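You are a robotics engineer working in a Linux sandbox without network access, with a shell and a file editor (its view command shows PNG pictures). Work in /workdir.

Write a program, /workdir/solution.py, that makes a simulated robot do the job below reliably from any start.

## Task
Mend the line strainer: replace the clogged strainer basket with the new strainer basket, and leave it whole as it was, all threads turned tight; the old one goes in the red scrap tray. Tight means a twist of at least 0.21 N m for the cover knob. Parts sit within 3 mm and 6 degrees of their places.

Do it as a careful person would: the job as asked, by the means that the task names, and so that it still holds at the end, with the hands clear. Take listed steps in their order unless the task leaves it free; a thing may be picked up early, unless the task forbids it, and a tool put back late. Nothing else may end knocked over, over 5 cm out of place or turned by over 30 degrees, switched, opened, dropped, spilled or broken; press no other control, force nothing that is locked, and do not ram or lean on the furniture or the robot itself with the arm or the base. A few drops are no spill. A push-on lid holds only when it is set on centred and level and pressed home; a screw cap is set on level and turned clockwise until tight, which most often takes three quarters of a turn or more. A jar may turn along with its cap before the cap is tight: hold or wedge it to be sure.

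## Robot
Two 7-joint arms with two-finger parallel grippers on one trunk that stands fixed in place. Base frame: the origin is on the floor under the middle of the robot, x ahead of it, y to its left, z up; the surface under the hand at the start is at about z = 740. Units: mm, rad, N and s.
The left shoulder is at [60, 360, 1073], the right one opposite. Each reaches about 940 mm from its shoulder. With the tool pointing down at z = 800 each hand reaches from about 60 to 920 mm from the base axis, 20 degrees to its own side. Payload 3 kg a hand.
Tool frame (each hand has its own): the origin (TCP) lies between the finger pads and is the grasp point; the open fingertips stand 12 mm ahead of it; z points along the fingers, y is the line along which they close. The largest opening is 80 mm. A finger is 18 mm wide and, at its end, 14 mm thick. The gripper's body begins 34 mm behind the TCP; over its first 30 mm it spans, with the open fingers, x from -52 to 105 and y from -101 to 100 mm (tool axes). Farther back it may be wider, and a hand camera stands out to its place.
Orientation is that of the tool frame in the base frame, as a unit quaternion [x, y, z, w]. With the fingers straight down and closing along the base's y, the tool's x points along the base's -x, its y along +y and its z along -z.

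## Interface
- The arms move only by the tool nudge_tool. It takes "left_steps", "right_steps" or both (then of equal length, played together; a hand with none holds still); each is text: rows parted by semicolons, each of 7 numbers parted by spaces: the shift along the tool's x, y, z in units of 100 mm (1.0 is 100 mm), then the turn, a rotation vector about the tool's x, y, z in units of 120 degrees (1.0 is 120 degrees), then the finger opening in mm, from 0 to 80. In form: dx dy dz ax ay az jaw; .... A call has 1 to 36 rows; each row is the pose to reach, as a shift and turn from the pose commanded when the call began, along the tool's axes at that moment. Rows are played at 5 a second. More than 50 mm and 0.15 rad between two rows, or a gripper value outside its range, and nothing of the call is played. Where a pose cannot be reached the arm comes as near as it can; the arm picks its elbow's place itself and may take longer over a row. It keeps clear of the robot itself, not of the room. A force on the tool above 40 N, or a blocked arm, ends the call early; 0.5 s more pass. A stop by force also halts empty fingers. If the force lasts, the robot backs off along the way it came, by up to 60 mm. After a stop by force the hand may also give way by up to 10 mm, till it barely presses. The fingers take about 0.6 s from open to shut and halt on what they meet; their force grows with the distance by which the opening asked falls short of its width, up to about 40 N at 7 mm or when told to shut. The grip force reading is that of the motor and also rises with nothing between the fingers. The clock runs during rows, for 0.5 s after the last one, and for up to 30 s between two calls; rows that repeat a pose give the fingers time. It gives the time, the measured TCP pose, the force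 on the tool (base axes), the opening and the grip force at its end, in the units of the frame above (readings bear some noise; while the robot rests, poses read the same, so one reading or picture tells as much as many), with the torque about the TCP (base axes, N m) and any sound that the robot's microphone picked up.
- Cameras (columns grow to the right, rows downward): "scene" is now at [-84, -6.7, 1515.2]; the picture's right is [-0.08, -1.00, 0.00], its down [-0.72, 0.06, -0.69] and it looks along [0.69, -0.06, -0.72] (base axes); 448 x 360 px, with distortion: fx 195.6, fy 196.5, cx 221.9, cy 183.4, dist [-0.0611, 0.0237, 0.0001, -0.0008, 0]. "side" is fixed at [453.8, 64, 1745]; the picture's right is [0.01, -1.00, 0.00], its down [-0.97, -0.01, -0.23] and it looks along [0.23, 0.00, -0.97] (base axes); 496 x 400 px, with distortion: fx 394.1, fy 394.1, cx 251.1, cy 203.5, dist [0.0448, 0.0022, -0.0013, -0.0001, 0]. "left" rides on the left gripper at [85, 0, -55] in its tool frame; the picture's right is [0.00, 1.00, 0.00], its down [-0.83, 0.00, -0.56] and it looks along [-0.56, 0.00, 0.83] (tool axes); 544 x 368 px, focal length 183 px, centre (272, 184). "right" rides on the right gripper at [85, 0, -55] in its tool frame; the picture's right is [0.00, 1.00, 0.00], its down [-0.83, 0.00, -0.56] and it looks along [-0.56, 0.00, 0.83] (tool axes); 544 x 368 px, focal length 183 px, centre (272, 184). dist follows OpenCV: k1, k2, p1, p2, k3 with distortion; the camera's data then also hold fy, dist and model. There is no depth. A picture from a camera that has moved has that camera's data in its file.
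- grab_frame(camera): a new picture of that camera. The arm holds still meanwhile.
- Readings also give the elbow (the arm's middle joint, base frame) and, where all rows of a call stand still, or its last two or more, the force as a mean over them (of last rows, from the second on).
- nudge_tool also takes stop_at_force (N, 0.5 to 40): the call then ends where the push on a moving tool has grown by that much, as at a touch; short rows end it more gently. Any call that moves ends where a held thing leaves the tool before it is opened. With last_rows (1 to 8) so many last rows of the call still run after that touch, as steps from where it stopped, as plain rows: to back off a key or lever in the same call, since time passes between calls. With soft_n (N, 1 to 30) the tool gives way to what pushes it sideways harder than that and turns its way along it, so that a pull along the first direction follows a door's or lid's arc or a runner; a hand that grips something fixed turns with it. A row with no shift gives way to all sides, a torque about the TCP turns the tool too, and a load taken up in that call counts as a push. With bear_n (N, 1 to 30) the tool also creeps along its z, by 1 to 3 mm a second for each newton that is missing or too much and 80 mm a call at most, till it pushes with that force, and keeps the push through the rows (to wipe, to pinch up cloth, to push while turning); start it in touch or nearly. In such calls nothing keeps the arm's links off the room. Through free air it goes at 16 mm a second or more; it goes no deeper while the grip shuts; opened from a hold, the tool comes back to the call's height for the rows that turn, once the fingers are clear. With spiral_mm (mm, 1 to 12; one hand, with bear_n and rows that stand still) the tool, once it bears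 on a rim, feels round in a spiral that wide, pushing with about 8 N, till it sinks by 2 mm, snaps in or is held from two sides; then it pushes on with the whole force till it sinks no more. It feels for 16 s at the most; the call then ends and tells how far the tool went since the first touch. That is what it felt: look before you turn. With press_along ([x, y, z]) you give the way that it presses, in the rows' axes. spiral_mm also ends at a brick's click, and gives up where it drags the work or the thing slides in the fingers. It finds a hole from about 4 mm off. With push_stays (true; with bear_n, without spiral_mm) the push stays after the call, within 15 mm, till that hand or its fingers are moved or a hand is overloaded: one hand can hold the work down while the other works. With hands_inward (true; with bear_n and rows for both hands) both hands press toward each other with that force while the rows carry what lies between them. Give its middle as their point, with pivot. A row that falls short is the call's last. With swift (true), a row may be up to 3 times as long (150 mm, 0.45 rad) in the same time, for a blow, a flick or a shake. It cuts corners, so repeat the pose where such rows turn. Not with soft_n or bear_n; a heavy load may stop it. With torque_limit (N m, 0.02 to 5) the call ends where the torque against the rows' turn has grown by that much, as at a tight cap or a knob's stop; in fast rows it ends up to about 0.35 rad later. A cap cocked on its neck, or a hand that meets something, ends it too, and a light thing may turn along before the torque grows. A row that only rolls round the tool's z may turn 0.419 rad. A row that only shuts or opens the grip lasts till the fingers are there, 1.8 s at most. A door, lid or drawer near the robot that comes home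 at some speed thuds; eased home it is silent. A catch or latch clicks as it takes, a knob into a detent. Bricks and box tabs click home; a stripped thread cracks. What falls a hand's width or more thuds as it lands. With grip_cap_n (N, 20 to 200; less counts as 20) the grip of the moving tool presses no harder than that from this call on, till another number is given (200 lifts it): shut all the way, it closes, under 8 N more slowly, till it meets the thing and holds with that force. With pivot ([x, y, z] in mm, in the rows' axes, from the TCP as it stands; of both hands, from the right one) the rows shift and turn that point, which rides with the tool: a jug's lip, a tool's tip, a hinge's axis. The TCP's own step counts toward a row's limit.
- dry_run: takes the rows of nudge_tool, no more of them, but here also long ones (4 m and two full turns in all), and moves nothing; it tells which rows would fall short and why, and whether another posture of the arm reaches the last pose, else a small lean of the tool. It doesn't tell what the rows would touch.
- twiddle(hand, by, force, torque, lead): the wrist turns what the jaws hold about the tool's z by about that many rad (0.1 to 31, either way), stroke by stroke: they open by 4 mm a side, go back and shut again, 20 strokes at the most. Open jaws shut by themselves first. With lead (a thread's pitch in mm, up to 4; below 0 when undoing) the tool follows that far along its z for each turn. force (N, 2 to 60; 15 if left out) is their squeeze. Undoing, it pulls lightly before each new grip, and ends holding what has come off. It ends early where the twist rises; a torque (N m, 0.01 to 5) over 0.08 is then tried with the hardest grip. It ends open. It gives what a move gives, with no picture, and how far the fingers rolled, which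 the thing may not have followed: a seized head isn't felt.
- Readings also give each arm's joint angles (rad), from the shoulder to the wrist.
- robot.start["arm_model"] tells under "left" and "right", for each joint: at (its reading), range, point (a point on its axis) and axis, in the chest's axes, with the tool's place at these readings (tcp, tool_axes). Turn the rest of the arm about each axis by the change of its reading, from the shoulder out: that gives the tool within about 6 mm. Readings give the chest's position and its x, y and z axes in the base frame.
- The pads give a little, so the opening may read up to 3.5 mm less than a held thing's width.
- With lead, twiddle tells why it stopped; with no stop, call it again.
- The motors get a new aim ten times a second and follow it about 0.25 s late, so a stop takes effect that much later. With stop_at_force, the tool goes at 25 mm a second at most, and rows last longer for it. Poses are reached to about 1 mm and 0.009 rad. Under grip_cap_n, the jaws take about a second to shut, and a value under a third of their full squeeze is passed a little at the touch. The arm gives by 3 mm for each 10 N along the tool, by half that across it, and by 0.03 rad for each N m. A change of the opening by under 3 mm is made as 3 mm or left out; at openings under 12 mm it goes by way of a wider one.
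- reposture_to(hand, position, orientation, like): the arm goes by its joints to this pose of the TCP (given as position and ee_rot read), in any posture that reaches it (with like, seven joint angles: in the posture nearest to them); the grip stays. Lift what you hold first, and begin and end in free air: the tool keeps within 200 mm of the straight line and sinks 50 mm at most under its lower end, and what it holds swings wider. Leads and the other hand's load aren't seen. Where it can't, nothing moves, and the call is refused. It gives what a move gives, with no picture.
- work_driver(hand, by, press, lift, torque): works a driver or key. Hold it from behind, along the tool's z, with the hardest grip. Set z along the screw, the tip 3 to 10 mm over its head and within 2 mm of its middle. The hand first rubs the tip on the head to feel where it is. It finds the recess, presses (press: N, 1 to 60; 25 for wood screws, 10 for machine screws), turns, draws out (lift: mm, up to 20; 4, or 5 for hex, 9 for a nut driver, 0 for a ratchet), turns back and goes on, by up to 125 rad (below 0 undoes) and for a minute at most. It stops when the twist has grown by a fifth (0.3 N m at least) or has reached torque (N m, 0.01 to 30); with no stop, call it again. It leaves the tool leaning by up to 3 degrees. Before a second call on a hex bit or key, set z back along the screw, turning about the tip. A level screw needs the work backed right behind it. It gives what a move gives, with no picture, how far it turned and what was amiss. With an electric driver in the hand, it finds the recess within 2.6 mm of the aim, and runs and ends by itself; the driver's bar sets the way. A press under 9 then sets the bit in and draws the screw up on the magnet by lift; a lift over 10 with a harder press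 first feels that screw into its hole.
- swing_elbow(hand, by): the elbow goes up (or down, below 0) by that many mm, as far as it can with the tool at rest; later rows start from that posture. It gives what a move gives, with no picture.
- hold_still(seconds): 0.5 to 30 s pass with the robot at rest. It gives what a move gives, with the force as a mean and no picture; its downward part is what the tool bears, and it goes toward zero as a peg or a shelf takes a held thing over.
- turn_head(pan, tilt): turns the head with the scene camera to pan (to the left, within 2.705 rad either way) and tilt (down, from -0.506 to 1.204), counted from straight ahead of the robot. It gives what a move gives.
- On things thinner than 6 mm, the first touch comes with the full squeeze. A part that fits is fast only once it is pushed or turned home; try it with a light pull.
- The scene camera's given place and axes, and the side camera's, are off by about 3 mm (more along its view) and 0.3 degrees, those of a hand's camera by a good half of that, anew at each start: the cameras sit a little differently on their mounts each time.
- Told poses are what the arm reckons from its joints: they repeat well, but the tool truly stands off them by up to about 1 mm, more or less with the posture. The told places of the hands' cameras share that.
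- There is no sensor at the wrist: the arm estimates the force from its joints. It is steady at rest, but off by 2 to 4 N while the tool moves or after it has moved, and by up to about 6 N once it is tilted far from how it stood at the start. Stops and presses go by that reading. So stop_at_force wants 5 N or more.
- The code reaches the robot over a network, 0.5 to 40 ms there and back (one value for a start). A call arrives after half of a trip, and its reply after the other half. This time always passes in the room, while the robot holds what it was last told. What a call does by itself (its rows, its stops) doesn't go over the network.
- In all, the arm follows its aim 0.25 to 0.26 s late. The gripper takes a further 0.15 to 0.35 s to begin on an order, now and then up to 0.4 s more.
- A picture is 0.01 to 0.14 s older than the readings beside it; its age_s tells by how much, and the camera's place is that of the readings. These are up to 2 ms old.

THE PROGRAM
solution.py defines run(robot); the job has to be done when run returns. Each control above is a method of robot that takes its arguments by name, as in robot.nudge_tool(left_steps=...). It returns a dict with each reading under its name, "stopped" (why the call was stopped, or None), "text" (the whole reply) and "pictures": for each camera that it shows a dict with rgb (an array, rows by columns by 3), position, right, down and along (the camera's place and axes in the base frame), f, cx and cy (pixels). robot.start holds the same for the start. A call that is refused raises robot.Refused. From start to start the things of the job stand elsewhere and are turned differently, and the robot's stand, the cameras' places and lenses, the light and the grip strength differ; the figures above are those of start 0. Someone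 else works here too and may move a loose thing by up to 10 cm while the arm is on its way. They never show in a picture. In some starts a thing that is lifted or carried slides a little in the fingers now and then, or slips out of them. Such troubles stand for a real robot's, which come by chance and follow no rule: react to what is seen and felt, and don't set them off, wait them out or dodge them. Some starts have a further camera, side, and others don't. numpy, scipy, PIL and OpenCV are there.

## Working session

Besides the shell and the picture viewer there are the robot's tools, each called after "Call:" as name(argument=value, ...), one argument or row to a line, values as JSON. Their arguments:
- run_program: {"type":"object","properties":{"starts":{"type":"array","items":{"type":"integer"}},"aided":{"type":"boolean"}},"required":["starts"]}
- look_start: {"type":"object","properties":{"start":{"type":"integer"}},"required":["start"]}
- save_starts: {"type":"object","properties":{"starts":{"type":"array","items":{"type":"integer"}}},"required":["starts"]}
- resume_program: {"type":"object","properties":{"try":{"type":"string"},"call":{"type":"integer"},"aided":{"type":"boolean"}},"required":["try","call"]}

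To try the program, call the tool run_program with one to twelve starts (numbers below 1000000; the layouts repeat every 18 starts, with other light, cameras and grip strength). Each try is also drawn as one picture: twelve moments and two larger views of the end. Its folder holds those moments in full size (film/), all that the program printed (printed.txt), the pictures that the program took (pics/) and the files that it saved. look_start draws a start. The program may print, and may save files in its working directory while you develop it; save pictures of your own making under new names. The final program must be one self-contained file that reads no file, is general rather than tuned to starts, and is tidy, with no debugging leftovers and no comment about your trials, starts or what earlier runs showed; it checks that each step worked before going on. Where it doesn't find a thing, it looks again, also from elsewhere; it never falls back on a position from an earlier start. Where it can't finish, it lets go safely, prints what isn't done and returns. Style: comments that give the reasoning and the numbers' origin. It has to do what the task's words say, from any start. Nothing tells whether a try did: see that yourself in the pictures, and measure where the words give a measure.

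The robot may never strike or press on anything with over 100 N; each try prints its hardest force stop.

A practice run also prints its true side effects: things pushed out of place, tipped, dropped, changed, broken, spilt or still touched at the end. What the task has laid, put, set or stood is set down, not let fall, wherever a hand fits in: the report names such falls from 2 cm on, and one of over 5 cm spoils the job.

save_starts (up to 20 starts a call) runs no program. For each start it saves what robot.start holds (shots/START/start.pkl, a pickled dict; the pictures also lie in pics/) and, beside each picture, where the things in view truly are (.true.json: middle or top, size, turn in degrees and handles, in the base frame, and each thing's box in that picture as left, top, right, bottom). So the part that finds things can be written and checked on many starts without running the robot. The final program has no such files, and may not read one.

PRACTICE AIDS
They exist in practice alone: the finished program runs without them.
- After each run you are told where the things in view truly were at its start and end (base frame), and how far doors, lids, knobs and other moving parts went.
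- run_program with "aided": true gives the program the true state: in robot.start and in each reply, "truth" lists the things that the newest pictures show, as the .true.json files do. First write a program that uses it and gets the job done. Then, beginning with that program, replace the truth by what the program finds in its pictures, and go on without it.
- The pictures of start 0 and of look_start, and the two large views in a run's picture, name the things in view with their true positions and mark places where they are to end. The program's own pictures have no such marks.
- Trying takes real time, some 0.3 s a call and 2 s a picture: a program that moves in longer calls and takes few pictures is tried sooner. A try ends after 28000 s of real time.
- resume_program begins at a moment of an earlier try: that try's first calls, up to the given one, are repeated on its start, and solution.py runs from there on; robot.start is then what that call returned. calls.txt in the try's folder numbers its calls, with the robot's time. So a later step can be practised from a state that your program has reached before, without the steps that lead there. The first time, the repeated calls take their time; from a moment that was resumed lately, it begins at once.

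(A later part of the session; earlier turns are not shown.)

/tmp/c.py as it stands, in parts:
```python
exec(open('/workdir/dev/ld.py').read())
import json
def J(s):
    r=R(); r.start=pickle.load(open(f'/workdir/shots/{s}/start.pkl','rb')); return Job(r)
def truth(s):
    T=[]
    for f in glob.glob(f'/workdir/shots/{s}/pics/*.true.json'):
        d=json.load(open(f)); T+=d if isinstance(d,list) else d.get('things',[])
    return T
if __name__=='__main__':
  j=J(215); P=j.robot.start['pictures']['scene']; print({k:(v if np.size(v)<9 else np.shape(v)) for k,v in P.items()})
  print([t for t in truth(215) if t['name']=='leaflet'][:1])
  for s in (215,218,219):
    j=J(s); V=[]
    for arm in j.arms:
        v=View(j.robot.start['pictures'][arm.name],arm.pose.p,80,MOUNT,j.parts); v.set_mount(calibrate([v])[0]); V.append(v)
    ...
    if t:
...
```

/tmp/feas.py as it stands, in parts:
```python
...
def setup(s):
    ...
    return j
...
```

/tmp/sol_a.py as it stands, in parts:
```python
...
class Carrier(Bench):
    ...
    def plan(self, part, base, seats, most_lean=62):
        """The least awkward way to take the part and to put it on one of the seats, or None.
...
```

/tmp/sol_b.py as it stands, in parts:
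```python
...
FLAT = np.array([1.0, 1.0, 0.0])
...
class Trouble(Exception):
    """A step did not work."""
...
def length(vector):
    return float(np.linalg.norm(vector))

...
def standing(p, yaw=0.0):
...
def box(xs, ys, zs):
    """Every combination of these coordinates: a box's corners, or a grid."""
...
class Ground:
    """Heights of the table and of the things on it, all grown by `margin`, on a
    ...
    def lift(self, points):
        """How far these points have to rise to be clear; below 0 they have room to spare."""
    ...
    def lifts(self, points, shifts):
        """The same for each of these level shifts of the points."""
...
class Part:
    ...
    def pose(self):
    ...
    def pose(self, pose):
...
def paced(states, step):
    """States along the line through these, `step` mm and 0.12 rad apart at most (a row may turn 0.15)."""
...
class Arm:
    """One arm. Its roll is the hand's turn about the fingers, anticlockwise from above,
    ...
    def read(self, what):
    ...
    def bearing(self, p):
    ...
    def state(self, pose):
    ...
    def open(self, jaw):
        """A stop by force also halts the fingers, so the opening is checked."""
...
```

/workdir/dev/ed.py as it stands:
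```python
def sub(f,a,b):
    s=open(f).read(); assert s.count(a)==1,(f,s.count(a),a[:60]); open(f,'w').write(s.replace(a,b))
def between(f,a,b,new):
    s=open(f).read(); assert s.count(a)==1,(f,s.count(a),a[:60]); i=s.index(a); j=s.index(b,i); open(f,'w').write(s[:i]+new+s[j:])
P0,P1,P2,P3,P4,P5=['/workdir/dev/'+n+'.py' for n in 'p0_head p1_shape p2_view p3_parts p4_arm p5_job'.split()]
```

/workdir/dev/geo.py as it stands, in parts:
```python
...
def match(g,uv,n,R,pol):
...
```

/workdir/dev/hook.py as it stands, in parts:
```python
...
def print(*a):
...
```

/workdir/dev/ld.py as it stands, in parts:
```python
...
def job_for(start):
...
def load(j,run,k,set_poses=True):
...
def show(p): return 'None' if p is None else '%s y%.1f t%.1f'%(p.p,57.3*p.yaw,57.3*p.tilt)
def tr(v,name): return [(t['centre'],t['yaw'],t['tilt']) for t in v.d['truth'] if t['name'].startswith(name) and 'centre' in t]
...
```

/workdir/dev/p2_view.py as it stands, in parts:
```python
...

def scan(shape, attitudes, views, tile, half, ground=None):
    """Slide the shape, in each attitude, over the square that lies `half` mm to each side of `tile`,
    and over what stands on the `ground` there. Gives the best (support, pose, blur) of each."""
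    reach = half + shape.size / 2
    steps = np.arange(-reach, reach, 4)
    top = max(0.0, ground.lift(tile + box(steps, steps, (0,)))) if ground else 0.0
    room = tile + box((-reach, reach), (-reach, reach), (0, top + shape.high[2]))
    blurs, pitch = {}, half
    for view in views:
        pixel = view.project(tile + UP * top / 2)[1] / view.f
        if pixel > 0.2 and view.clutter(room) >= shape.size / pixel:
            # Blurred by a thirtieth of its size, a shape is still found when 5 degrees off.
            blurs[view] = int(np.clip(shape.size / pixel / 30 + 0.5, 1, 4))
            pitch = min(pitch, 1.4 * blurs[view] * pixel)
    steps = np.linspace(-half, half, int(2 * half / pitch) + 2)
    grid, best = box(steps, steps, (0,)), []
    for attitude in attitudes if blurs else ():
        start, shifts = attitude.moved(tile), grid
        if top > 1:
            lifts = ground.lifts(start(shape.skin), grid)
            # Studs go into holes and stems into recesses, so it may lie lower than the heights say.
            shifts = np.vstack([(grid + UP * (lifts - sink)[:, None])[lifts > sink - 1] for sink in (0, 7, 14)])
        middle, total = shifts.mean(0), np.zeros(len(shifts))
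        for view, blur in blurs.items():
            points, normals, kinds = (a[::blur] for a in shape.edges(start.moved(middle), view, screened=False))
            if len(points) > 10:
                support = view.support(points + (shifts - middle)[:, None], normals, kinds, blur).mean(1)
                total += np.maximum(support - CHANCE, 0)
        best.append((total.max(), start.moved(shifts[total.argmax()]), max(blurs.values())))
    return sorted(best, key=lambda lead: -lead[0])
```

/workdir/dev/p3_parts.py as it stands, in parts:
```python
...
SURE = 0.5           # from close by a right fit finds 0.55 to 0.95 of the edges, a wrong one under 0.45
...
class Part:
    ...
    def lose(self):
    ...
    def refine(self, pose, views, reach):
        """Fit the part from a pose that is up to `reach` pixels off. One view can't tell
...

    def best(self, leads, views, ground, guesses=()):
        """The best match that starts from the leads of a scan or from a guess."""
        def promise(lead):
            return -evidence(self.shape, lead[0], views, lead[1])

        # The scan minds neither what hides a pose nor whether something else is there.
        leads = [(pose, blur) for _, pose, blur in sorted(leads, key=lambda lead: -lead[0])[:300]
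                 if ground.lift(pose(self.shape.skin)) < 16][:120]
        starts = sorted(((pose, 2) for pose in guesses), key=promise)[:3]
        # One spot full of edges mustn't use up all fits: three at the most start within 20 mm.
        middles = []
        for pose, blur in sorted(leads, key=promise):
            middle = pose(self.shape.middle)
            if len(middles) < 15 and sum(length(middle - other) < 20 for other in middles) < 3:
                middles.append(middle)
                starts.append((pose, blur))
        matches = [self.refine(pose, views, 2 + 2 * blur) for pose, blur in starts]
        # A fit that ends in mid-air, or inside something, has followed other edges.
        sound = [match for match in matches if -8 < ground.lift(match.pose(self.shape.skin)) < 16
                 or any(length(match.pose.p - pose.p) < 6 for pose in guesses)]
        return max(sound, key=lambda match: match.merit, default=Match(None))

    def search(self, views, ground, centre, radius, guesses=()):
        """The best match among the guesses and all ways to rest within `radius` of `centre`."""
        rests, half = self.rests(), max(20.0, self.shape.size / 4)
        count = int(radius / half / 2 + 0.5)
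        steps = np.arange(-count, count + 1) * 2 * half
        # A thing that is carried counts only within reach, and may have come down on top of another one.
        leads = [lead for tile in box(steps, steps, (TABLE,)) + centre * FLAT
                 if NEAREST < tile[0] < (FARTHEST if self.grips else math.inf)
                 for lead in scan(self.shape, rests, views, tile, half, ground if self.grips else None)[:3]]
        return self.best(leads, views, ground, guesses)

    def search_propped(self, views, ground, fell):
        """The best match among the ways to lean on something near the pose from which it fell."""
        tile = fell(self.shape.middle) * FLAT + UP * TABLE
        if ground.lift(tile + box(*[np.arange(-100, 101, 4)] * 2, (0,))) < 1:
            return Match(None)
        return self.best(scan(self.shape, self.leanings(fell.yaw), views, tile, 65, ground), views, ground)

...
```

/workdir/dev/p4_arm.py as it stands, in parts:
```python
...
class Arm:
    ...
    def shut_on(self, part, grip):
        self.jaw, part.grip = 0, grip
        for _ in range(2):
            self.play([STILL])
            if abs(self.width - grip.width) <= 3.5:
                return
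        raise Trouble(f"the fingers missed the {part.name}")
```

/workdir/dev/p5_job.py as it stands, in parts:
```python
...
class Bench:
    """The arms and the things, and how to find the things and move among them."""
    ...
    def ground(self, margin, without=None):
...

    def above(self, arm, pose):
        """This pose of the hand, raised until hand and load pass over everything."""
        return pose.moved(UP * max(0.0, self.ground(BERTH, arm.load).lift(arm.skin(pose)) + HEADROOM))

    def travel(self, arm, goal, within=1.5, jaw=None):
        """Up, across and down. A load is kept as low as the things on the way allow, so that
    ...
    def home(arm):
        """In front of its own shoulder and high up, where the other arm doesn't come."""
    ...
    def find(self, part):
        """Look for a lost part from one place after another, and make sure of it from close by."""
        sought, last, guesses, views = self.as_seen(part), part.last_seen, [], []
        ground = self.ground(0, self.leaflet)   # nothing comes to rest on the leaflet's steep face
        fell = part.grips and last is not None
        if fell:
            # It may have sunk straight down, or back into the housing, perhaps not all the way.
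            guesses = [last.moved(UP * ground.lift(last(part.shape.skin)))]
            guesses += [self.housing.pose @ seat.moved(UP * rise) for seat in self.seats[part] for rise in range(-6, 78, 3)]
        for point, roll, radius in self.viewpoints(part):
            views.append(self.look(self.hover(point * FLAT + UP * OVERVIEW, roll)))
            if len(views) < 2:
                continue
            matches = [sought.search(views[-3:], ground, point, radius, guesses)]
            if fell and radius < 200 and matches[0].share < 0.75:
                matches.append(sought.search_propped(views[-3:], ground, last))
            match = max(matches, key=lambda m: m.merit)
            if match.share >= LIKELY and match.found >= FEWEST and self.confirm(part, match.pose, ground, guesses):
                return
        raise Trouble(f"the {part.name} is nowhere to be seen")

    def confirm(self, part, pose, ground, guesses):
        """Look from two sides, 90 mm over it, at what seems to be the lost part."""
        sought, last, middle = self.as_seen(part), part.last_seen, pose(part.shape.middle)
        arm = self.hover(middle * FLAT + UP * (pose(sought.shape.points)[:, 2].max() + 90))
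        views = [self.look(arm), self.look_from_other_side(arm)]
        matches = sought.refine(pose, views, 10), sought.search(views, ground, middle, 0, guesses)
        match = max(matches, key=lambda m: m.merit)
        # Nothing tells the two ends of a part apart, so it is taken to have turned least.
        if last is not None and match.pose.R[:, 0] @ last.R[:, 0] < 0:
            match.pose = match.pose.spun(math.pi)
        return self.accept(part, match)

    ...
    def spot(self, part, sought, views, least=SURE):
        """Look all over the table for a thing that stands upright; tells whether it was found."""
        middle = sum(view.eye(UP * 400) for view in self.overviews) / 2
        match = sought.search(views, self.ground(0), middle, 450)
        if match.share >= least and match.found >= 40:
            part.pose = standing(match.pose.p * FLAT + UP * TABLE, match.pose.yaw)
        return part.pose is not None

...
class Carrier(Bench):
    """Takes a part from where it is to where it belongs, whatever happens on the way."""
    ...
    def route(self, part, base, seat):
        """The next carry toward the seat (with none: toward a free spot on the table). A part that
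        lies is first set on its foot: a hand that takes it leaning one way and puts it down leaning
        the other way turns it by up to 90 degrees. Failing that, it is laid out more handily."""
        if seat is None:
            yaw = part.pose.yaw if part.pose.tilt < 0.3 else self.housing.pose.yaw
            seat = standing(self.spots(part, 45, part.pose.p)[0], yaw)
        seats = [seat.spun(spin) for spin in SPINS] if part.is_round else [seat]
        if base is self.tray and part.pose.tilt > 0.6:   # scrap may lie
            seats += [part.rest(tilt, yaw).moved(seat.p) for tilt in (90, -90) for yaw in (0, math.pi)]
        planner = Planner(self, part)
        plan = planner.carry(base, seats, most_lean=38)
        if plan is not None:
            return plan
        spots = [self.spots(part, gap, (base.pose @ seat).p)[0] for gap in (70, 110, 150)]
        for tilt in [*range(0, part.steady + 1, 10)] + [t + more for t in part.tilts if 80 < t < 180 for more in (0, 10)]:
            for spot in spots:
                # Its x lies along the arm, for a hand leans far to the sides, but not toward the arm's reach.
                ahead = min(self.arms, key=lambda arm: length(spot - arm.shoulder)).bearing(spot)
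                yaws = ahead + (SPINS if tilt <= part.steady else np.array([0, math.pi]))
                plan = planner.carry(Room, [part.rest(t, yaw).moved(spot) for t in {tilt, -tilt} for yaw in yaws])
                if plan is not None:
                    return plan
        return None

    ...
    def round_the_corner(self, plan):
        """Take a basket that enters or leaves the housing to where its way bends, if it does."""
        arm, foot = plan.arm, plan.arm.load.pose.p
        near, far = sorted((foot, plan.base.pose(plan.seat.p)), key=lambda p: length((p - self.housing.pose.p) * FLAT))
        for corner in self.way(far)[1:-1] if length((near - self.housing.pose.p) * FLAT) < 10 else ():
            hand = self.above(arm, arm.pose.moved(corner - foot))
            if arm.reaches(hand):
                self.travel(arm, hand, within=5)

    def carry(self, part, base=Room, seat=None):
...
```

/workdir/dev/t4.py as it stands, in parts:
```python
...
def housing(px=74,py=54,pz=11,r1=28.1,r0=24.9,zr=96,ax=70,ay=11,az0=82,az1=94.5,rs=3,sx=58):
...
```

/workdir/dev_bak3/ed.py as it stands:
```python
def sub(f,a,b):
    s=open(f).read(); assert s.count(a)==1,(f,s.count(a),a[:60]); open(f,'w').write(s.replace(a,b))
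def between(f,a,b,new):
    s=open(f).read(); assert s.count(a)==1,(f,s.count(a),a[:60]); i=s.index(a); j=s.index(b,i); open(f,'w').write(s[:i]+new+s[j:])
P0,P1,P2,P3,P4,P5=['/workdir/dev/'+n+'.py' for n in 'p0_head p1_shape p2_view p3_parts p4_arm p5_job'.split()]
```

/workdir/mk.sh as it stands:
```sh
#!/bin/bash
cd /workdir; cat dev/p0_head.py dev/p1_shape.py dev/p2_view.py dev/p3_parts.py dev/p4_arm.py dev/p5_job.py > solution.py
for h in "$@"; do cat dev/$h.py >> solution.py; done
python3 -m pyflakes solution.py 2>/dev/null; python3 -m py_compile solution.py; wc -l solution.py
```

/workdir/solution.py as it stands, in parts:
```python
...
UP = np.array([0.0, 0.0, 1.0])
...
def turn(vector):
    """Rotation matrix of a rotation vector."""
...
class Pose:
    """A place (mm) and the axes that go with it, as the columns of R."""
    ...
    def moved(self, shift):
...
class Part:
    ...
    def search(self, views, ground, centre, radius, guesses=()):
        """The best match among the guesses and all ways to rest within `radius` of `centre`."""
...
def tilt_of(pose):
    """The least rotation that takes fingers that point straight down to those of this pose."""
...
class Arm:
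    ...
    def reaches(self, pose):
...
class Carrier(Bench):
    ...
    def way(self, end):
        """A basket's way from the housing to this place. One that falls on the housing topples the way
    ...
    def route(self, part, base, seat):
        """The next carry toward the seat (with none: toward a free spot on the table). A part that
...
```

View /workdir/v/a.png

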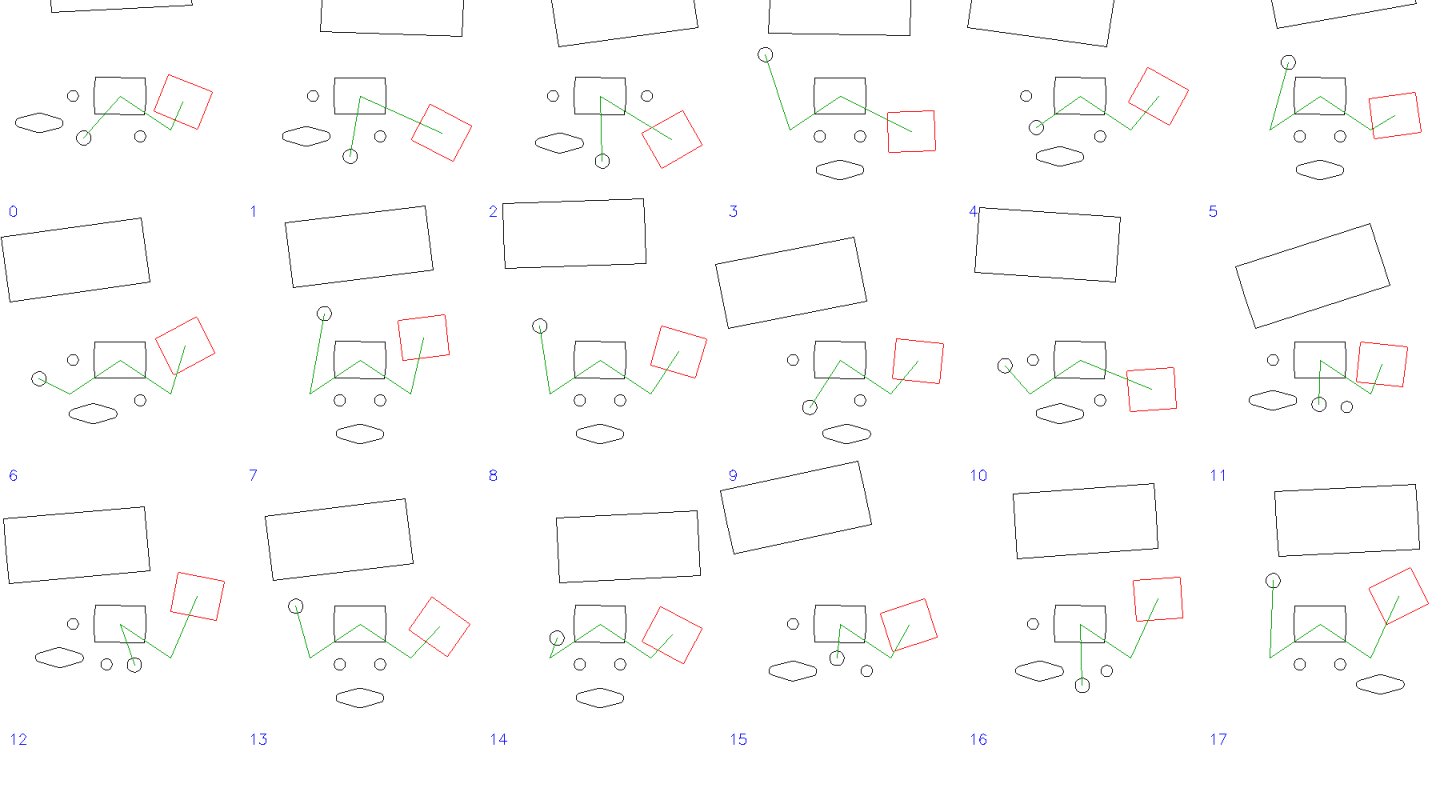

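```bash
cd /workdir && cat > dev/dropb.py <<'E'


_rd2=Carrier.reach_down
DONE=set()
def rd2(job,arm,hand):
    _rd2(job,arm,hand); DROP['rows']=None
Carrier.reach_down=rd2
_rc=Carrier.round_the_corner
def rc(job,plan):
    part=plan.arm.load
    if part.name not in DONE:
        DONE.add(part.name); DROP['want']=DROP['rng'].uniform(15,105)
    return _rc(job,plan)
Carrier.round_the_corner=rc
_fl=Arm.follow
def fl(arm,states,step,rest=2,**feel):
    if DROP.get('want') and arm.load is not None:
        h=JOB.housing.pose.p; P=paced([arm.state(arm.pose),*states],step)[1:]
        d=[length((p[:3]-h)*FLAT) for p in P]
        for i in range(1,len(d)):
            if (d[i-1]-DROP['want'])*(d[i]-DROP['want'])<=0:
                DROP['rows']=i+1; DROP['want']=None; break
    return _fl(arm,states,step,rest,**feel)
Arm.follow=fl
_sv=Bench.survey
def sv(job):
    global JOB; JOB=job; _sv(job)
Bench.survey=sv
E
./mk.sh hook drop dropb
```

```text
1695 solution.py
```

Call:
run_program(
  starts=[5,7,215,12,13,3],
  aided=true,
)

```text
start 5: the program ran to its end; ended at 955 s after 321 calls; force stops 0; side effects: none; picture: runs/035_start5/film.png
truly, at the start (base frame, mm): new strainer basket middle [820.0, 144.0, 789.0], turned -73.0 degrees; strainer cover middle [720.0, 50.0, 853.0], turned -90.0 degrees; cover knob middle [720.0, 108.0, 852.0], turned -90.0 degrees; cover knob middle [720.0, -8.0, 852.0], turned -90.0 degrees; red scrap tray top [662.0, -173.0, 744.0], turned -81.0 degrees; strainer housing middle [720.0, 50.0, 799.0], turned -90.0 degrees; red scrap tray middle [662.0, -173.0, 755.0], turned -81.0 degrees
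truly, at the end (base frame, mm): new strainer basket middle [609.0, 137.0, 761.0], turned -24.0 degrees; strainer cover middle [500.0, 49.0, 757.0], turned -90.0 degrees; cover knob middle [508.0, 161.0, 756.0], turned -15.0 degrees; cover knob middle [507.0, 195.0, 756.0], turned -64.0 degrees; clogged strainer basket middle [660.0, -168.0, 765.0], turned -81.0 degrees; red scrap tray top [662.0, -173.0, 744.0], turned -81.0 degrees; red scrap tray middle [662.0, -173.0, 755.0], turned -81.0 degrees
[166] INJECTED DROP clogged basket [692.3   9.  878.8] y90.3 t0.0
[168] Trying again: the clogged basket slipped out of the fingers
[217] INJECTED DROP new basket [699.4  79.4 880.1] y-11.9 t0.4
[219] Trying again: the new basket slipped out of the fingers
[240] Trying again: no hand could take the new basket where it lay
[250] Trying again: no hand could take the new basket where it lay
[260] Trying again: no hand could take the new basket where it lay
[270] Trying again: no hand could take the new basket where it lay
[280] Trying again: no hand could take the new basket where it lay
[290] Trying again: no hand could take the new basket where it lay
[300] Trying again: no hand could take the new basket where it lay
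[310] Trying again: no hand could take the new basket where it lay
[320] Trying again: no hand could take the new basket where it lay
[320] Giving up: it didn't work in 10 tries. Not done: put the new basket in the housing; put the cover back; screw the second knob tight; screw the first knob tight; see that the clogged basket is still in the tray.

start 7: the program ran to its end; ended at 1167 s after 365 calls; force stops 0; side effects: none; picture: runs/035_start7/film.png
truly, at the start (base frame, mm): new strainer basket middle [908.0, 157.0, 789.0], turned -90.0 degrees; strainer cover middle [770.0, 50.0, 853.0], turned -90.0 degrees; cover knob middle [770.0, 108.0, 852.0], turned -90.0 degrees; cover knob middle [770.0, -8.0, 852.0], turned -90.0 degrees; red scrap tray top [836.0, -140.0, 744.0], turned -83.0 degrees; strainer housing middle [770.0, 50.0, 799.0], turned -90.0 degrees; red scrap tray middle [836.0, -140.0, 755.0], turned -83.0 degrees
truly, at the end (base frame, mm): new strainer basket middle [922.0, -22.0, 761.0], turned -69.0 degrees; strainer cover middle [550.0, 49.0, 757.0], turned -91.0 degrees; cover knob middle [649.0, 110.0, 749.0], turned 17.0 degrees; cover knob middle [650.0, -11.0, 749.0], turned 30.0 degrees; clogged strainer basket middle [833.0, -142.0, 793.0], turned -135.0 degrees; red scrap tray top [836.0, -140.0, 744.0], turned -83.0 degrees
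[175] INJECTED DROP clogged basket [731.3  -8.6 864.4] y90.2 t0.4
[177] Trying again: the clogged basket slipped out of the fingers
[188] Trying again: no hand could take the clogged basket where it lay
[198] Trying again: no hand could take the clogged basket where it lay
[208] Trying again: no hand could take the clogged basket where it lay
[269] INJECTED DROP new basket [799.8  72.4 859.7] y-11.3 t0.4
[271] Trying again: the new basket slipped out of the fingers
[284] Trying again: no hand could take the new basket where it lay
[294] Trying again: no hand could take the new basket where it lay
[304] Trying again: no hand could take the new basket where it lay
[314] Trying again: no hand could take the new basket where it lay
[324] Trying again: no hand could take the new basket where it lay
[334] Trying again: no hand could take the new basket where it lay
[344] Trying again: no hand could take the new basket where it lay
[354] Trying again: no hand could take the new basket where it lay
[364] Trying again: no hand could take the new basket where it lay
[364] Giving up: it didn't work in 10 tries. Not done: put the new basket in the housing; put the cover back; screw the second knob tight; screw the first knob tight; see that the clogged basket is still in the tray.

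start 215: the program ran to its end; ended at 1118 s after 523 calls; force stops 0; side effects: none; picture: runs/035_start215/film.png
truly, at the start (base frame, mm): new strainer basket middle [850.0, 140.0, 789.0], turned 130.0 degrees; strainer cover middle [720.0, 0.0, 853.0], turned -90.0 degrees; cover knob middle [720.0, 58.0, 852.0], turned -90.0 degrees; cover knob middle [720.0, -58.0, 852.0], turned -90.0 degrees; red scrap tray top [804.0, -234.0, 744.0], turned -62.0 degrees; strainer housing middle [720.0, 0.0, 799.0], turned -90.0 degrees; red scrap tray middle [804.0, -234.0, 755.0], turned -62.0 degrees
truly, at the end (base frame, mm): new strainer basket middle [719.0, 0.0, 811.0], turned -152.0 degrees; strainer cover middle [720.0, -1.0, 853.0], turned -91.0 degrees; cover knob middle [720.0, 57.0, 852.0], turned -22.0 degrees; cover knob middle [718.0, -59.0, 852.0], turned -23.0 degrees; clogged strainer basket middle [804.0, -235.0, 765.0], turned -62.0 degrees; red scrap tray top [804.0, -234.0, 744.0], turned -62.0 degrees
[174] INJECTED DROP clogged basket [655.4 -95.5 772.3] y90.3 t0.1
[176] Trying again: the clogged basket slipped out of the fingers
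[218] INJECTED DROP new basket [687.   48.  879.4] y-9.9 t0.2
[220] Trying again: the new basket slipped out of the fingers
[273] Trying again: the cover slipped out of the fingers

start 12: the program ran to its end; ended at 1095 s after 530 calls; force stops 0; side effects: none; picture: runs/035_start12/film.png
truly, at the start (base frame, mm): new strainer basket middle [649.0, 59.0, 789.0], turned -154.0 degrees; strainer cover middle [770.0, 100.0, 853.0], turned -90.0 degrees; cover knob middle [770.0, 158.0, 852.0], turned -90.0 degrees; cover knob middle [770.0, 42.0, 852.0], turned -90.0 degrees; red scrap tray top [854.0, -129.0, 744.0], turned -101.0 degrees; red scrap tray middle [854.0, -129.0, 755.0], turned -101.0 degrees
truly, at the end (base frame, mm): new strainer basket middle [769.0, 99.0, 811.0], turned 162.0 degrees; strainer cover middle [769.0, 100.0, 853.0], turned -91.0 degrees; cover knob middle [770.0, 158.0, 852.0], turned -20.0 degrees; cover knob middle [769.0, 42.0, 852.0], turned -66.0 degrees; clogged strainer basket middle [854.0, -132.0, 765.0], turned -101.0 degrees; red scrap tray top [854.0, -129.0, 744.0], turned -101.0 degrees
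[164] INJECTED DROP clogged basket [724.9  30.4 856.9] y90.0 t0.1
[166] Trying again: the clogged basket slipped out of the fingers
[207] INJECTED DROP new basket [702.7  76.5 772. ] y6.7 t0.5
[209] Trying again: the new basket slipped out of the fingers

start 13: the program ran to its end; ended at 1163 s after 530 calls; force stops 0; side effects: none; picture: runs/035_start13/film.png
truly, at the start (base frame, mm): new strainer basket middle [823.0, 193.0, 789.0], turned -37.0 degrees; strainer cover middle [770.0, 0.0, 853.0], turned -90.0 degrees; cover knob middle [770.0, 58.0, 852.0], turned -90.0 degrees; cover knob middle [770.0, -58.0, 852.0], turned -90.0 degrees; red scrap tray top [763.0, -234.0, 744.0], turned -125.0 degrees; red scrap tray middle [763.0, -234.0, 755.0], turned -125.0 degrees; strainer housing middle [770.0, 0.0, 799.0], turned -90.0 degrees
truly, at the end (base frame, mm): new strainer basket middle [768.0, 0.0, 811.0], turned -78.0 degrees; strainer cover middle [770.0, -1.0, 853.0], turned -91.0 degrees; cover knob middle [770.0, -58.0, 852.0], turned -22.0 degrees; cover knob middle [770.0, 58.0, 852.0], turned -134.0 degrees; clogged strainer basket middle [764.0, -235.0, 765.0], turned -125.0 degrees; red scrap tray top [763.0, -234.0, 744.0], turned -125.0 degrees; red scrap tray middle [763.0, -234.0, 755.0], turned -125.0 degrees
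[166] INJECTED DROP clogged basket [743.6 -37.4 879.4] y90.4 t0.2
[168] Trying again: the clogged basket slipped out of the fingers
[211] INJECTED DROP new basket [723.3  69.3 776.9] y-8.1 t0.4
[213] Trying again: the new basket slipped out of the fingers

start 3: the program ran to its end; ended at 1207 s after 624 calls; force stops 0; side effects: none; picture: runs/035_start3/film.png
truly, at the start (base frame, mm): new strainer basket middle [843.0, 272.0, 789.0], turned 7.0 degrees; strainer cover middle [720.0, 50.0, 853.0], turned -90.0 degrees; cover knob middle [720.0, 108.0, 852.0], turned -90.0 degrees; cover knob middle [720.0, -8.0, 852.0], turned -90.0 degrees; red scrap tray top [614.0, -164.0, 744.0], turned -87.0 degrees; red scrap tray middle [614.0, -164.0, 755.0], turned -87.0 degrees; strainer housing middle [720.0, 50.0, 799.0], turned -90.0 degrees
truly, at the end (base frame, mm): new strainer basket middle [718.0, 51.0, 811.0], turned 127.0 degrees; strainer cover middle [719.0, 50.0, 853.0], turned -90.0 degrees; cover knob middle [719.0, 108.0, 852.0], turned -21.0 degrees; cover knob middle [719.0, -8.0, 852.0], turned -22.0 degrees; clogged strainer basket middle [613.0, -160.0, 765.0], turned 92.0 degrees; red scrap tray top [614.0, -164.0, 744.0], turned -87.0 degrees; red scrap tray middle [614.0, -164.0, 755.0], turned -87.0 degrees
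[166] INJECTED DROP clogged basket [699.8   9.7 878.8] y87.9 t0.3
[168] Trying again: the clogged basket slipped out of the fingers
[240] INJECTED DROP new basket [673.5 119.  852.7] y-15.7 t0.0
[242] Trying again: the new basket slipped out of the fingers
[260] Trying again: the fingers met something on their way down
```

```bash
cd /workdir && for r in 5 7 3; do echo == $r; awk '/INJECTED/{f=1} f' runs/035_start$r/out.txt | grep -v "search\|accept hous\|accept scrap\| grip " | head -$([ $r = 5 ] && echo 24 || echo 19) | cut -c1-165; done
```

```text
== 5
[166 t349] ## INJECTED DROP clogged basket [692.3   9.  878.8] y90.3 t0.0
[168 t351] ## Trying again: the clogged basket slipped out of the fingers
[179 t398]   accept clogged basket pic 22 False s0.49 f109 [718.3  49.5 773.2] y93.4 t0.0 err [157.3  18.5  61.9] truetilt 90
[186 t450]   accept clogged basket pic 25 True s0.81 f266 [561.5 -18.8 760.5] y-180.0 t89.8 err [ 0.5 -0.1 -0.3] truetilt 90
[186 t450]  route clogged basket right lean 4->0 roll 0.9->-0.1 h 91.0 to [ 612.3 -180.8  765.1] y98.9 t90.0 1.4s
[191 t463]   accept clogged basket pic 27 True s0.75 f340 [561.7 -18.6 760.5] y-179.9 t89.8 err [ 0.5  0.1 -0.3] truetilt 90
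[200 t483]   let go clogged basket off [-0.2  0.5 -0.8] F [-0.1 -0.5 -0.2]
[205 t492]   accept clogged basket pic 30 True s0.87 f398 [ 611.7 -176.   764.2] y98.5 t89.4 err [ 0.8 -0.3 -0.3] truetilt 90
[205 t492] ## Done: put the clogged basket in the scrap tray
[205 t492]  route new basket left lean 5->5 roll 0.0->-0.1 h 91.0 to [719.8  49.7 762. ] y-14.7 t0.0 2.3s
[210 t509]   accept new basket pic 31 True s0.81 f171 [820.2 143.5 740. ] y0.0 t0.0 err [ 0.2 -0.5  0.7] truetilt 0
[217 t522] ## INJECTED DROP new basket [699.4  79.4 880.1] y-11.9 t0.4
[219 t525] ## Trying again: the new basket slipped out of the fingers
[232 t575]   accept new basket pic 35 False s0.52 f25 [718.3  47.5 764.2] y-89.1 t0.0 err [109.3 -89.5  52.9] truetilt 90
[240 t628]   accept new basket pic 38 True s0.61 f44 [938.5 176.2 760.1] y9.9 t87.2 err [338.1  -9.7   1.5] truetilt 90
[240 t628]  route None 2s
[240 t628]  push None 4s
[240 t628] ## Trying again: no hand could take the new basket where it lay
[250 t667]   accept new basket pic 42 True s0.64 f68 [938.3 173.8 760.9] y9.8 t87.2 err [337.8 -12.1   2.3] truetilt 90
[250 t667]  route None 2s
[250 t667]  push None 3s
[250 t667] ## Trying again: no hand could take the new basket where it lay
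[260 t706]   accept new basket pic 46 True s0.86 f75 [942.  160.9 753.3] y10.1 t90.4 err [341.7 -25.   -8. ] truetilt 90
[260 t706]  route None 1s
== 7
[175 t385] ## INJECTED DROP clogged basket [731.3  -8.6 864.4] y90.2 t0.4
[177 t388] ## Trying again: the clogged basket slipped out of the fingers
[188 t433]   accept clogged basket pic 24 True s0.83 f225 [730.9  -6.9 753.7] y8.1 t9.5 err [-0.1 -0.3 -0.3] truetilt 10
[188 t433]  route None 5s
[188 t433]  push None 4s
[188 t433] ## Trying again: no hand could take the clogged basket where it lay
[198 t492]   accept clogged basket pic 28 True s0.84 f227 [730.8  -7.3 753.9] y10.2 t9.7 err [-0.2 -0.6 -0.1] truetilt 10
[198 t492]  route None 4s
[198 t492]  push None 2s
[198 t492] ## Trying again: no hand could take the clogged basket where it lay
[208 t545]   accept clogged basket pic 32 True s0.82 f223 [730.9  -7.1 753.8] y11.1 t9.6 err [-0.2 -0.4 -0.2] truetilt 10
[208 t545]  route None 6s
[208 t545]  push None 2s
[208 t545] ## Trying again: no hand could take the clogged basket where it lay
[218 t601]   accept clogged basket pic 36 True s0.81 f220 [730.8  -7.2 753.9] y12.4 t9.6 err [-0.2 -0.5 -0. ] truetilt 10
[218 t601]  route clogged basket left lean 10->20 roll 0.7->-0.1 h 91.0 to [ 701.9 -223.2  746.9] y-46.7 t20.0 9.7s
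[225 t628]   accept clogged basket pic 38 True s0.83 f270 [731.4  -6.8 754.2] y14.7 t9.6 err [0.  0.  0.2] truetilt 10
[234 t650]   let go clogged basket off [ 0.3 -0.3 -0.5] F [1.4 1.1 0. ]
[245 t690]   accept clogged basket pic 43 True s0.89 f263 [ 700.5 -224.1  739.8] y3.7 t0.2 err [ 0.5 -0.3  0.5] truetilt 0
== 3
[166 t348] ## INJECTED DROP clogged basket [699.8   9.7 878.8] y87.9 t0.3
[168 t351] ## Trying again: the clogged basket slipped out of the fingers
[179 t387]   accept clogged basket pic 24 True s0.73 f205 [685.1  74.1 773.4] y90.1 t100.9 err [-0.7 -0.1 -1. ] truetilt 104
[179 t387]  route clogged basket right lean 13->0 roll -0.6->-0.3 h 50.0 to [ 664.  -162.5  765.1] y92.7 t90.0 1.3s
[186 t410]   accept clogged basket pic 26 True s0.78 f347 [684.7  75.  775.5] y90.1 t102.8 err [-0.7  0.2 -0.5] truetilt 104
[195 t432]   let go clogged basket off [ 0.8 -0.2 -0.5] F [ 0.   0.9 -0.9]
[200 t441]   accept clogged basket pic 29 False s0.23 f93 [ 663.5 -161.3  757.4] y92.1 t84.8 err [ 1.1 21.4 -3.1] truetilt 90
[209 t487]   accept clogged basket pic 33 True s0.77 f244 [ 663.3 -182.8  765.7] y92.2 t90.0 err [ 0.7 -0.7  0.7] truetilt 90
[209 t487]  route clogged basket right lean 0->0 roll -0.3->-0.3 h 91.0 to [ 661.1 -161.7  765.1] y93.0 t90.0 1.1s
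[214 t504]   accept clogged basket pic 35 True s0.82 f386 [ 663.  -182.1  764.1] y92.5 t89.6 err [ 0.4 -0.2 -0.5] truetilt 90
[224 t523]   let go clogged basket off [ 0.3  0.2 -0.3] F [-0.7  1.2 -0.3]
[229 t532]   accept clogged basket pic 38 True s0.84 f386 [ 662.8 -158.1  764.3] y92.7 t89.6 err [ 0.2 -0.4 -0.3] truetilt 90
[229 t532] ## Done: put the clogged basket in the scrap tray
[229 t532]  route new basket left lean 0->0 roll 0.1->-0.1 h 91.0 to [719.4  49.6 762. ] y-29.6 t0.0 1.7s
[233 t548]   accept new basket pic 39 True s0.93 f196 [843.  271.2 740. ] y0.0 t0.0 err [-0.  -0.8  0.7] truetilt 0
[240 t561] ## INJECTED DROP new basket [673.5 119.  852.7] y-15.7 t0.0
[242 t563] ## Trying again: the new basket slipped out of the fingers
[253 t598]   accept new basket pic 43 True s0.79 f255 [669.9 129.3 761.9] y22.7 t90.0 err [-1.2  0.2  0.9] truetilt 90
[253 t598]  route new basket left lean 20->60 roll -0.9->1.3 h 91.0 to [723.2 237.3 743.5] y153.8 t10.0 2.6s
```

```bash
cd /workdir && awk '/INJECTED DROP new/{f=1} f' runs/035_start5/out.txt | grep "search" | head -5 | cut -c1-165; awk '/INJECTED DROP clog/{f=1} f' runs/035_start5/out.txt | grep "search" | head -4 | cut -c1-165; ./mk.sh >/dev/null; cat > /tmp/d.py <<'E'
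exec(open('/workdir/dev/ld.py').read())
j=job_for(5); V=[load(j,'035_start5',k) for k in (32,33)]
print([show(p.pose) for p in j.parts]); print(tr(V[1],'new'),tr(V[1],'cover knob'))
ims=[cv2.resize((255*(v.rgb/255)**.7).astype(np.uint8),None,fx=1.4,fy=1.4) for v in V]
cv2.imwrite('/workdir/v/a.png',np.hstack(ims)[...,::-1])
E
python3 /tmp/d.py
```

```text
[226 t537]   search new basket pic 33 s0.43 f83 [699.7 -85.5 772.9] y-80.9 t90.0 err [  41.6 -230.4   11.9] truetilt 90 19s
[232 t575]   search new basket pic 35 s0.52 f25 [718.3  47.5 764.2] y90.9 t0.0 err [109.3 -89.5  52.9] truetilt 90 1s
[235 t586]   search new basket pic 36 s0.67 f64 [932.3 175.4 761. ] y9.8 t90.0 err [331.8 -10.6   0. ] truetilt 90 53s
[240 t628]   search new basket pic 38 s0.45 f40 [720.7  48.  834.7] y90.3 t0.0 err [111.7 -89.  123.4] truetilt 90 1s
[246 t650]   search new basket pic 40 s0.72 f42 [946.4 136.2 750.4] y9.8 t89.4 err [345.9 -49.8 -10.1] truetilt 90 5s
[175 t363]   search clogged basket pic 20 s0.50 f100 [716.5  47.2 769.9] y92.3 t0.0 err [155.5  16.2  58.6] truetilt 90 20s
[179 t398]   search clogged basket pic 22 s0.44 f96 [719.8  50.4 770.4] y88.4 t0.0 err [158.8  19.4  59.1] truetilt 90 1s
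[182 t409]   search clogged basket pic 23 s0.88 f309 [562.2 -19.  760.5] y-179.9 t89.4 err [ 1.  -0.3  0. ] truetilt 90 44s
[186 t450]   search clogged basket pic 25 s0.81 f266 [561.5 -18.8 760.5] y-180.0 t89.8 err [ 0.5 -0.1 -0.3] truetilt 90 3s
['[719.8  49.7 740. ] y90.3 t0.0', '[ 661.4 -174.2  740. ] y99.1 t0.0', '[1053.8  -12.6  740. ] y100.1 t0.0', '[499.1  49.2 740. ] y89.7 t0.0', '[599.1 110.2 740. ] y75.4 t0.0', '[598.6 -10.1 740. ] y93.0 t0.0', '[ 611.7 -176.   764.2] y98.5 t89.4', 'None']
[([609.0, 137.0, 761.0], -24.0, 90)] [([508.0, 161.0, 756.0], -15.0, 90), ([507.0, 195.0, 756.0], -64.0, 90)]
```

View /workdir/v/a.png

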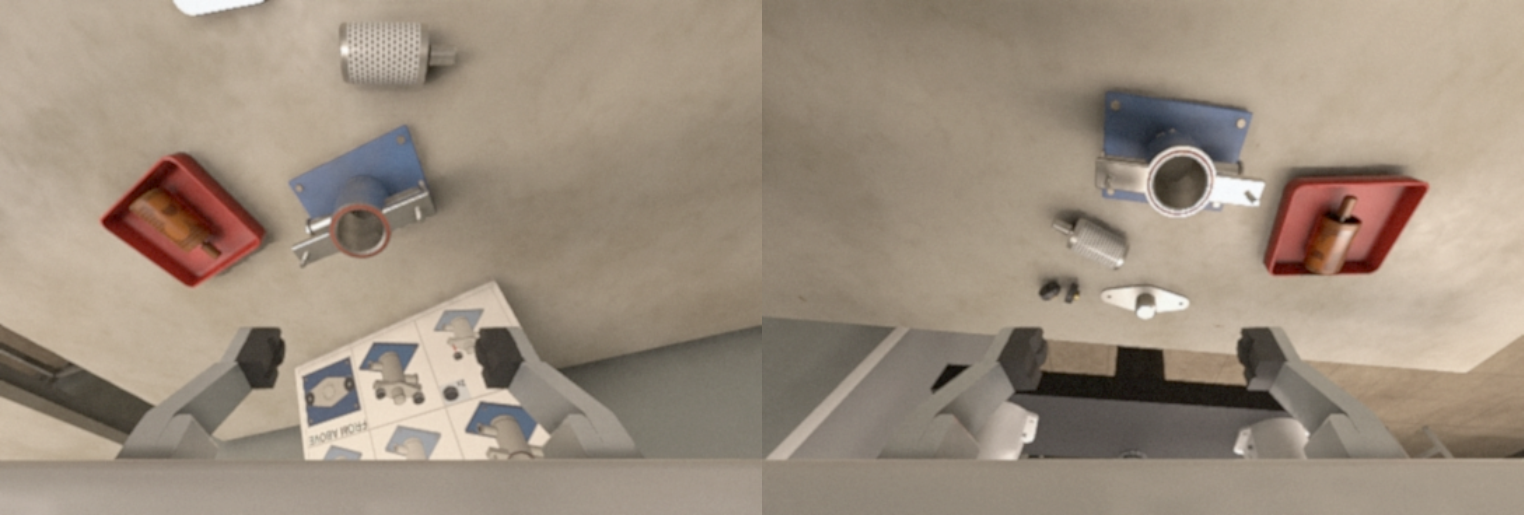

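```bash
cd /workdir && python3 - <<'E'
import glob,re,collections,numpy as np
G=collections.defaultdict(list); B=collections.defaultdict(list)
for f in sorted(glob.glob('runs/0[2-3]*_start*/out.txt')):
    for l in open(f):
        m=re.search(r'accept (.*) pic \d+ (\w+) s(\S+) f(\d+) \[(.*?)\] .*err \[(.*?)\]',l)
        if m:
            p=np.array(m.group(5).split(),float); e=np.linalg.norm(np.array(m.group(6).split(),float)); n=m.group(1)
            if 'basket' in n and 758<p[2]<850 and ' t0.0' in l: n+=' in'
            (G if e<4 else B if e>12 else collections.defaultdict(list))[n].append((float(m.group(3)),int(m.group(4))))
for n in G:
    g=np.array(G[n]); print(n,len(g),'share',np.percentile(g[:,0],[0,3,10,50]).round(2),'found',np.percentile(g[:,1],[0,3,10,50]).round(),'false',sorted(B[n])[::-1][:7])
E
cat > /tmp/d.py <<'E'
import sys; sys.argv=['x','/workdir/solution.py']
exec(open('/tmp/feas.py').read())
j=setup(7); j.old.pose=j.tray.pose.moved(UP*4); p=j.route(j.new,j.housing,j.seats[j.new][0]); h=j.new.pose@p.grasp; c=j.way(j.new.pose.p)[1]
print(57.3*tilt_of(h),c)
for a in range(-80,81,20):
    q=(Pose(c+UP*22,turn(UP*a/57.3)@j.new.pose.R)@p.grasp); print(a,p.arm.reaches(q),p.arm.reaches(q.moved(UP*118)),end='; ')
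E
python3 /tmp/d.py
```

```text
housing 796 share [0.3  0.6  0.65 0.76] found [209. 241. 304. 476.] false [(0.12, 131)]
knob 686 share [0.63 0.75 0.81 0.9 ] found [ 51.  58.  61. 105.] false [(0.32, 30), (0.05, 4), (0.0, 0), (0.0, 0), (0.0, 0), (0.0, 0), (0.0, 0)]
cover 169 share [0.52 0.59 0.68 0.79] found [180. 226. 251. 311.] false [(0.64, 77), (0.58, 73), (0.58, 66), (0.56, 70), (0.52, 44), (0.51, 65), (0.51, 58)]
clogged basket in 44 share [0.63 0.71 0.79 0.86] found [ 83.  96. 113. 122.] false [(0.49, 109)]
scrap tray 78 share [0.6  0.67 0.77 0.92] found [ 97. 106. 112. 146.] false []
clogged basket 95 share [0.6  0.68 0.71 0.8 ] found [ 97. 101. 106. 165.] false [(0.23, 93)]
new basket 80 share [0.64 0.69 0.72 0.8 ] found [116. 121. 136. 182.] false [(0.86, 75), (0.86, 73), (0.82, 77), (0.81, 77), (0.75, 86), (0.75, 77), (0.74, 52)]
new basket in 36 share [0.77 0.82 0.84 0.92] found [103. 108. 116. 128.] false [(0.52, 25)]
[ -7.8 -29.    0. ] [670. 199. 740.]
-80 True True; -60 True True; -40 False True; -20 False True; 0 False False; 20 False True; 40 False True; 60 True True; 80 False True; 
```

```bash
cd /workdir && python3 - <<'E'
exec(open('/workdir/dev/ed.py').read())
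# grounds
sub(P2,'''def scan(shape, attitudes, views, tile, half, ground=None):
    """Slide the shape, in each attitude, over the square that lies `half` mm to each side of `tile`,
    and over what stands on the `ground` there. Gives the best (support, pose, blur) of each."""''','''# What may bear a thing that is looked for, and what is surely in its way (both are Grounds).
Footing = collections.namedtuple("Footing", "bearing firm")


def scan(shape, attitudes, views, tile, half, footing=None):
    """Slide the shape, in each attitude, over the square that lies `half` mm to each side of `tile`,
    and over the things of the `footing` there. Gives the best (support, pose, blur) of each."""''')
sub(P2,"top = max(0.0, ground.lift(tile + box(steps, steps, (0,)))) if ground else 0.0","top = max(0.0, footing.bearing.lift(tile + box(steps, steps, (0,)))) if footing else 0.0")
between(P2,'''            lifts = ground.lifts(start(shape.skin), grid)''','''        middle, total = shifts.mean(0)''','''            lifts, least = (ground.lifts(start(shape.skin), grid) for ground in footing)
            # Studs go into holes and stems into recesses, so it may lie lower than the heights say.
            shifts = np.vstack([(grid + UP * (lifts - sink)[:, None])[lifts > sink - 1] for sink in (0, 7, 14)]
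                               + [grid[least < np.minimum(1, lifts - 3)]])
''')
s=open(P3).read()
s=s.replace("def best(self, leads, views, ground, guesses=())","def best(self, leads, views, footing, guesses=())")
s=s.replace("if ground.lift(pose(self.shape.skin)) < 16][:120]","if footing.firm.lift(pose(self.shape.skin)) < 16][:120]")
s=s.replace('''        sound = [match for match in matches if -8 < ground.lift(match.pose(self.shape.skin)) < 16
                 or any(''','''        sound = [match for match in matches if footing.bearing.lift(match.pose(self.shape.skin)) > -8
                 and footing.firm.lift(match.pose(self.shape.skin)) < 16
                 or any(''')
s=s.replace("def search(self, views, ground,","def search(self, views, footing,").replace("ground if self.grips else None","footing if self.grips else None").replace("self.best(leads, views, ground, guesses)","self.best(leads, views, footing, guesses)")
s=s.replace("def search_propped(self, views, ground,","def search_propped(self, views, footing,").replace("if ground.lift(tile + box","if footing.bearing.lift(tile + box").replace("tile, 65, ground), views, ground)","tile, 65, footing), views, footing)")
open(P3,'w').write(s)
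sub(P5,'''    def above(self, arm, pose):''','''    def footing(self):
        """Nothing rests on the leaflet's steep face, and a part that falls may knock loose ones away."""
        firm = [part for part in self.parts if part.pose and not (part.grips and part.base is Room)]
        return Footing(self.ground(0, self.leaflet), Ground([(part.shape, part.pose) for part in firm], 0))

    def above(self, arm, pose):''')
sub(P5,'''        ground = self.ground(0, self.leaflet)   # nothing comes to rest on the leaflet's steep face
        fell = part.grips and last is not None
''','''        footing, fell = self.footing(), part.grips and last is not None
''')
s=open(P5).read()
s=s.replace("UP * ground.lift(last(part.shape.skin))","UP * footing.bearing.lift(last(part.shape.skin))").replace("views[-3:], ground,","views[-3:], footing,").replace("match.pose, ground, guesses","match.pose, footing, guesses").replace("part, pose, ground, guesses","part, pose, footing, guesses").replace("sought.search(views, ground, middle","sought.search(views, footing, middle").replace("sought.search(views, self.ground(0), middle, 450)","sought.search(views, self.footing(), middle, 450)")
open(P5,'w').write(s)
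# a miss
sub(P4,'''        raise Trouble(f"the fingers missed the {part.name}")''','''        if self.width < 3:   # something else was taken for it, so the next match has to be better
            part.sure = min(part.sure + 0.05, SURE + 0.1)
            part.lose()
        raise Trouble(f"the fingers missed the {part.name}")''')
# corner
sub(P5,'''            hand = self.above(arm, arm.pose.moved(corner - foot))
            if arm.reaches(hand):
                self.travel(arm, hand, within=5)
''','''            # A hand that leans outward for a far place may have to lean sideways at a near one.
            hands = (self.above(arm, standing(corner, yaw) @ arm.pose.moved(-foot)) for yaw in (0, -0.5, 0.5, -1.1, 1.1))
            self.travel(arm, next(filter(arm.reaches, hands), arm.pose), within=5)
''')
# spots
sub(P5,'''        spots = [self.spots(part, gap, (base.pose @ seat).p)[0] for gap in (70, 110, 150)]
''','''        aims = [(base.pose @ seat).p] + [self.home(arm).p for arm in self.arms]
        spots = [self.spots(part, gap, aim)[0] for aim, gaps in zip(aims, ((70, 110, 150), (110,), (110,))) for gap in gaps]
''')
E
grep -n "ground" dev/p3_parts.py; ./mk.sh; cat > /tmp/d.py <<'E'
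exec(open('/workdir/dev/ld.py').read())
j=job_for(5); V=[load(j,'035_start5',k) for k in (32,33)]
t=time.time(); m=j.new.search(V,j.footing(),np.array([699,79,0.]),140); print(show(m.pose),m.share,m.found,time.time()-t)
V=[load(j,'035_start5',k) for k in (19,20)]
t=time.time(); m=j.old.search(V,j.footing(),np.array([692,9,0.]),140); print(show(m.pose),m.share,m.found,time.time()-t)
j=job_for(7); v=load(j,'035_start7',24); j.old.pose=Pose([730.9,-6.9,753.7],turn(UP*.141)@turn([.166,0,0])); j.overviews=[v]
m=j.old.refine(j.old.pose,[load(j,'035_start7',k,False) for k in (23,24)],4); j.old.pose=m.pose; print(show(m.pose),m.share,m.pose(UP*91))
t=time.time(); p=j.route(j.old,j.tray,standing(UP*4)); print(p and (p.arm.name,p.grip,show(p.seat)),time.time()-t)
E
python3 /tmp/d.py
```

```text
1591 solution.py
[624.6 155.3 756.4] y-23.6 t90.0 0.48444444444444446 109 10.060169696807861
[570.2  54.2 757.8] y-0.1 t90.0 0.5067873303167421 112 10.230111122131348
[731.5  -5.  754.4] y10.2 t9.5 0.2883895131086142 [734.1 -19.8 844.1]
('right', Grip(height=91, width=13.4, jaw=34), '[0. 0. 4.] y-90.0 t0.0') 2.533318042755127
```

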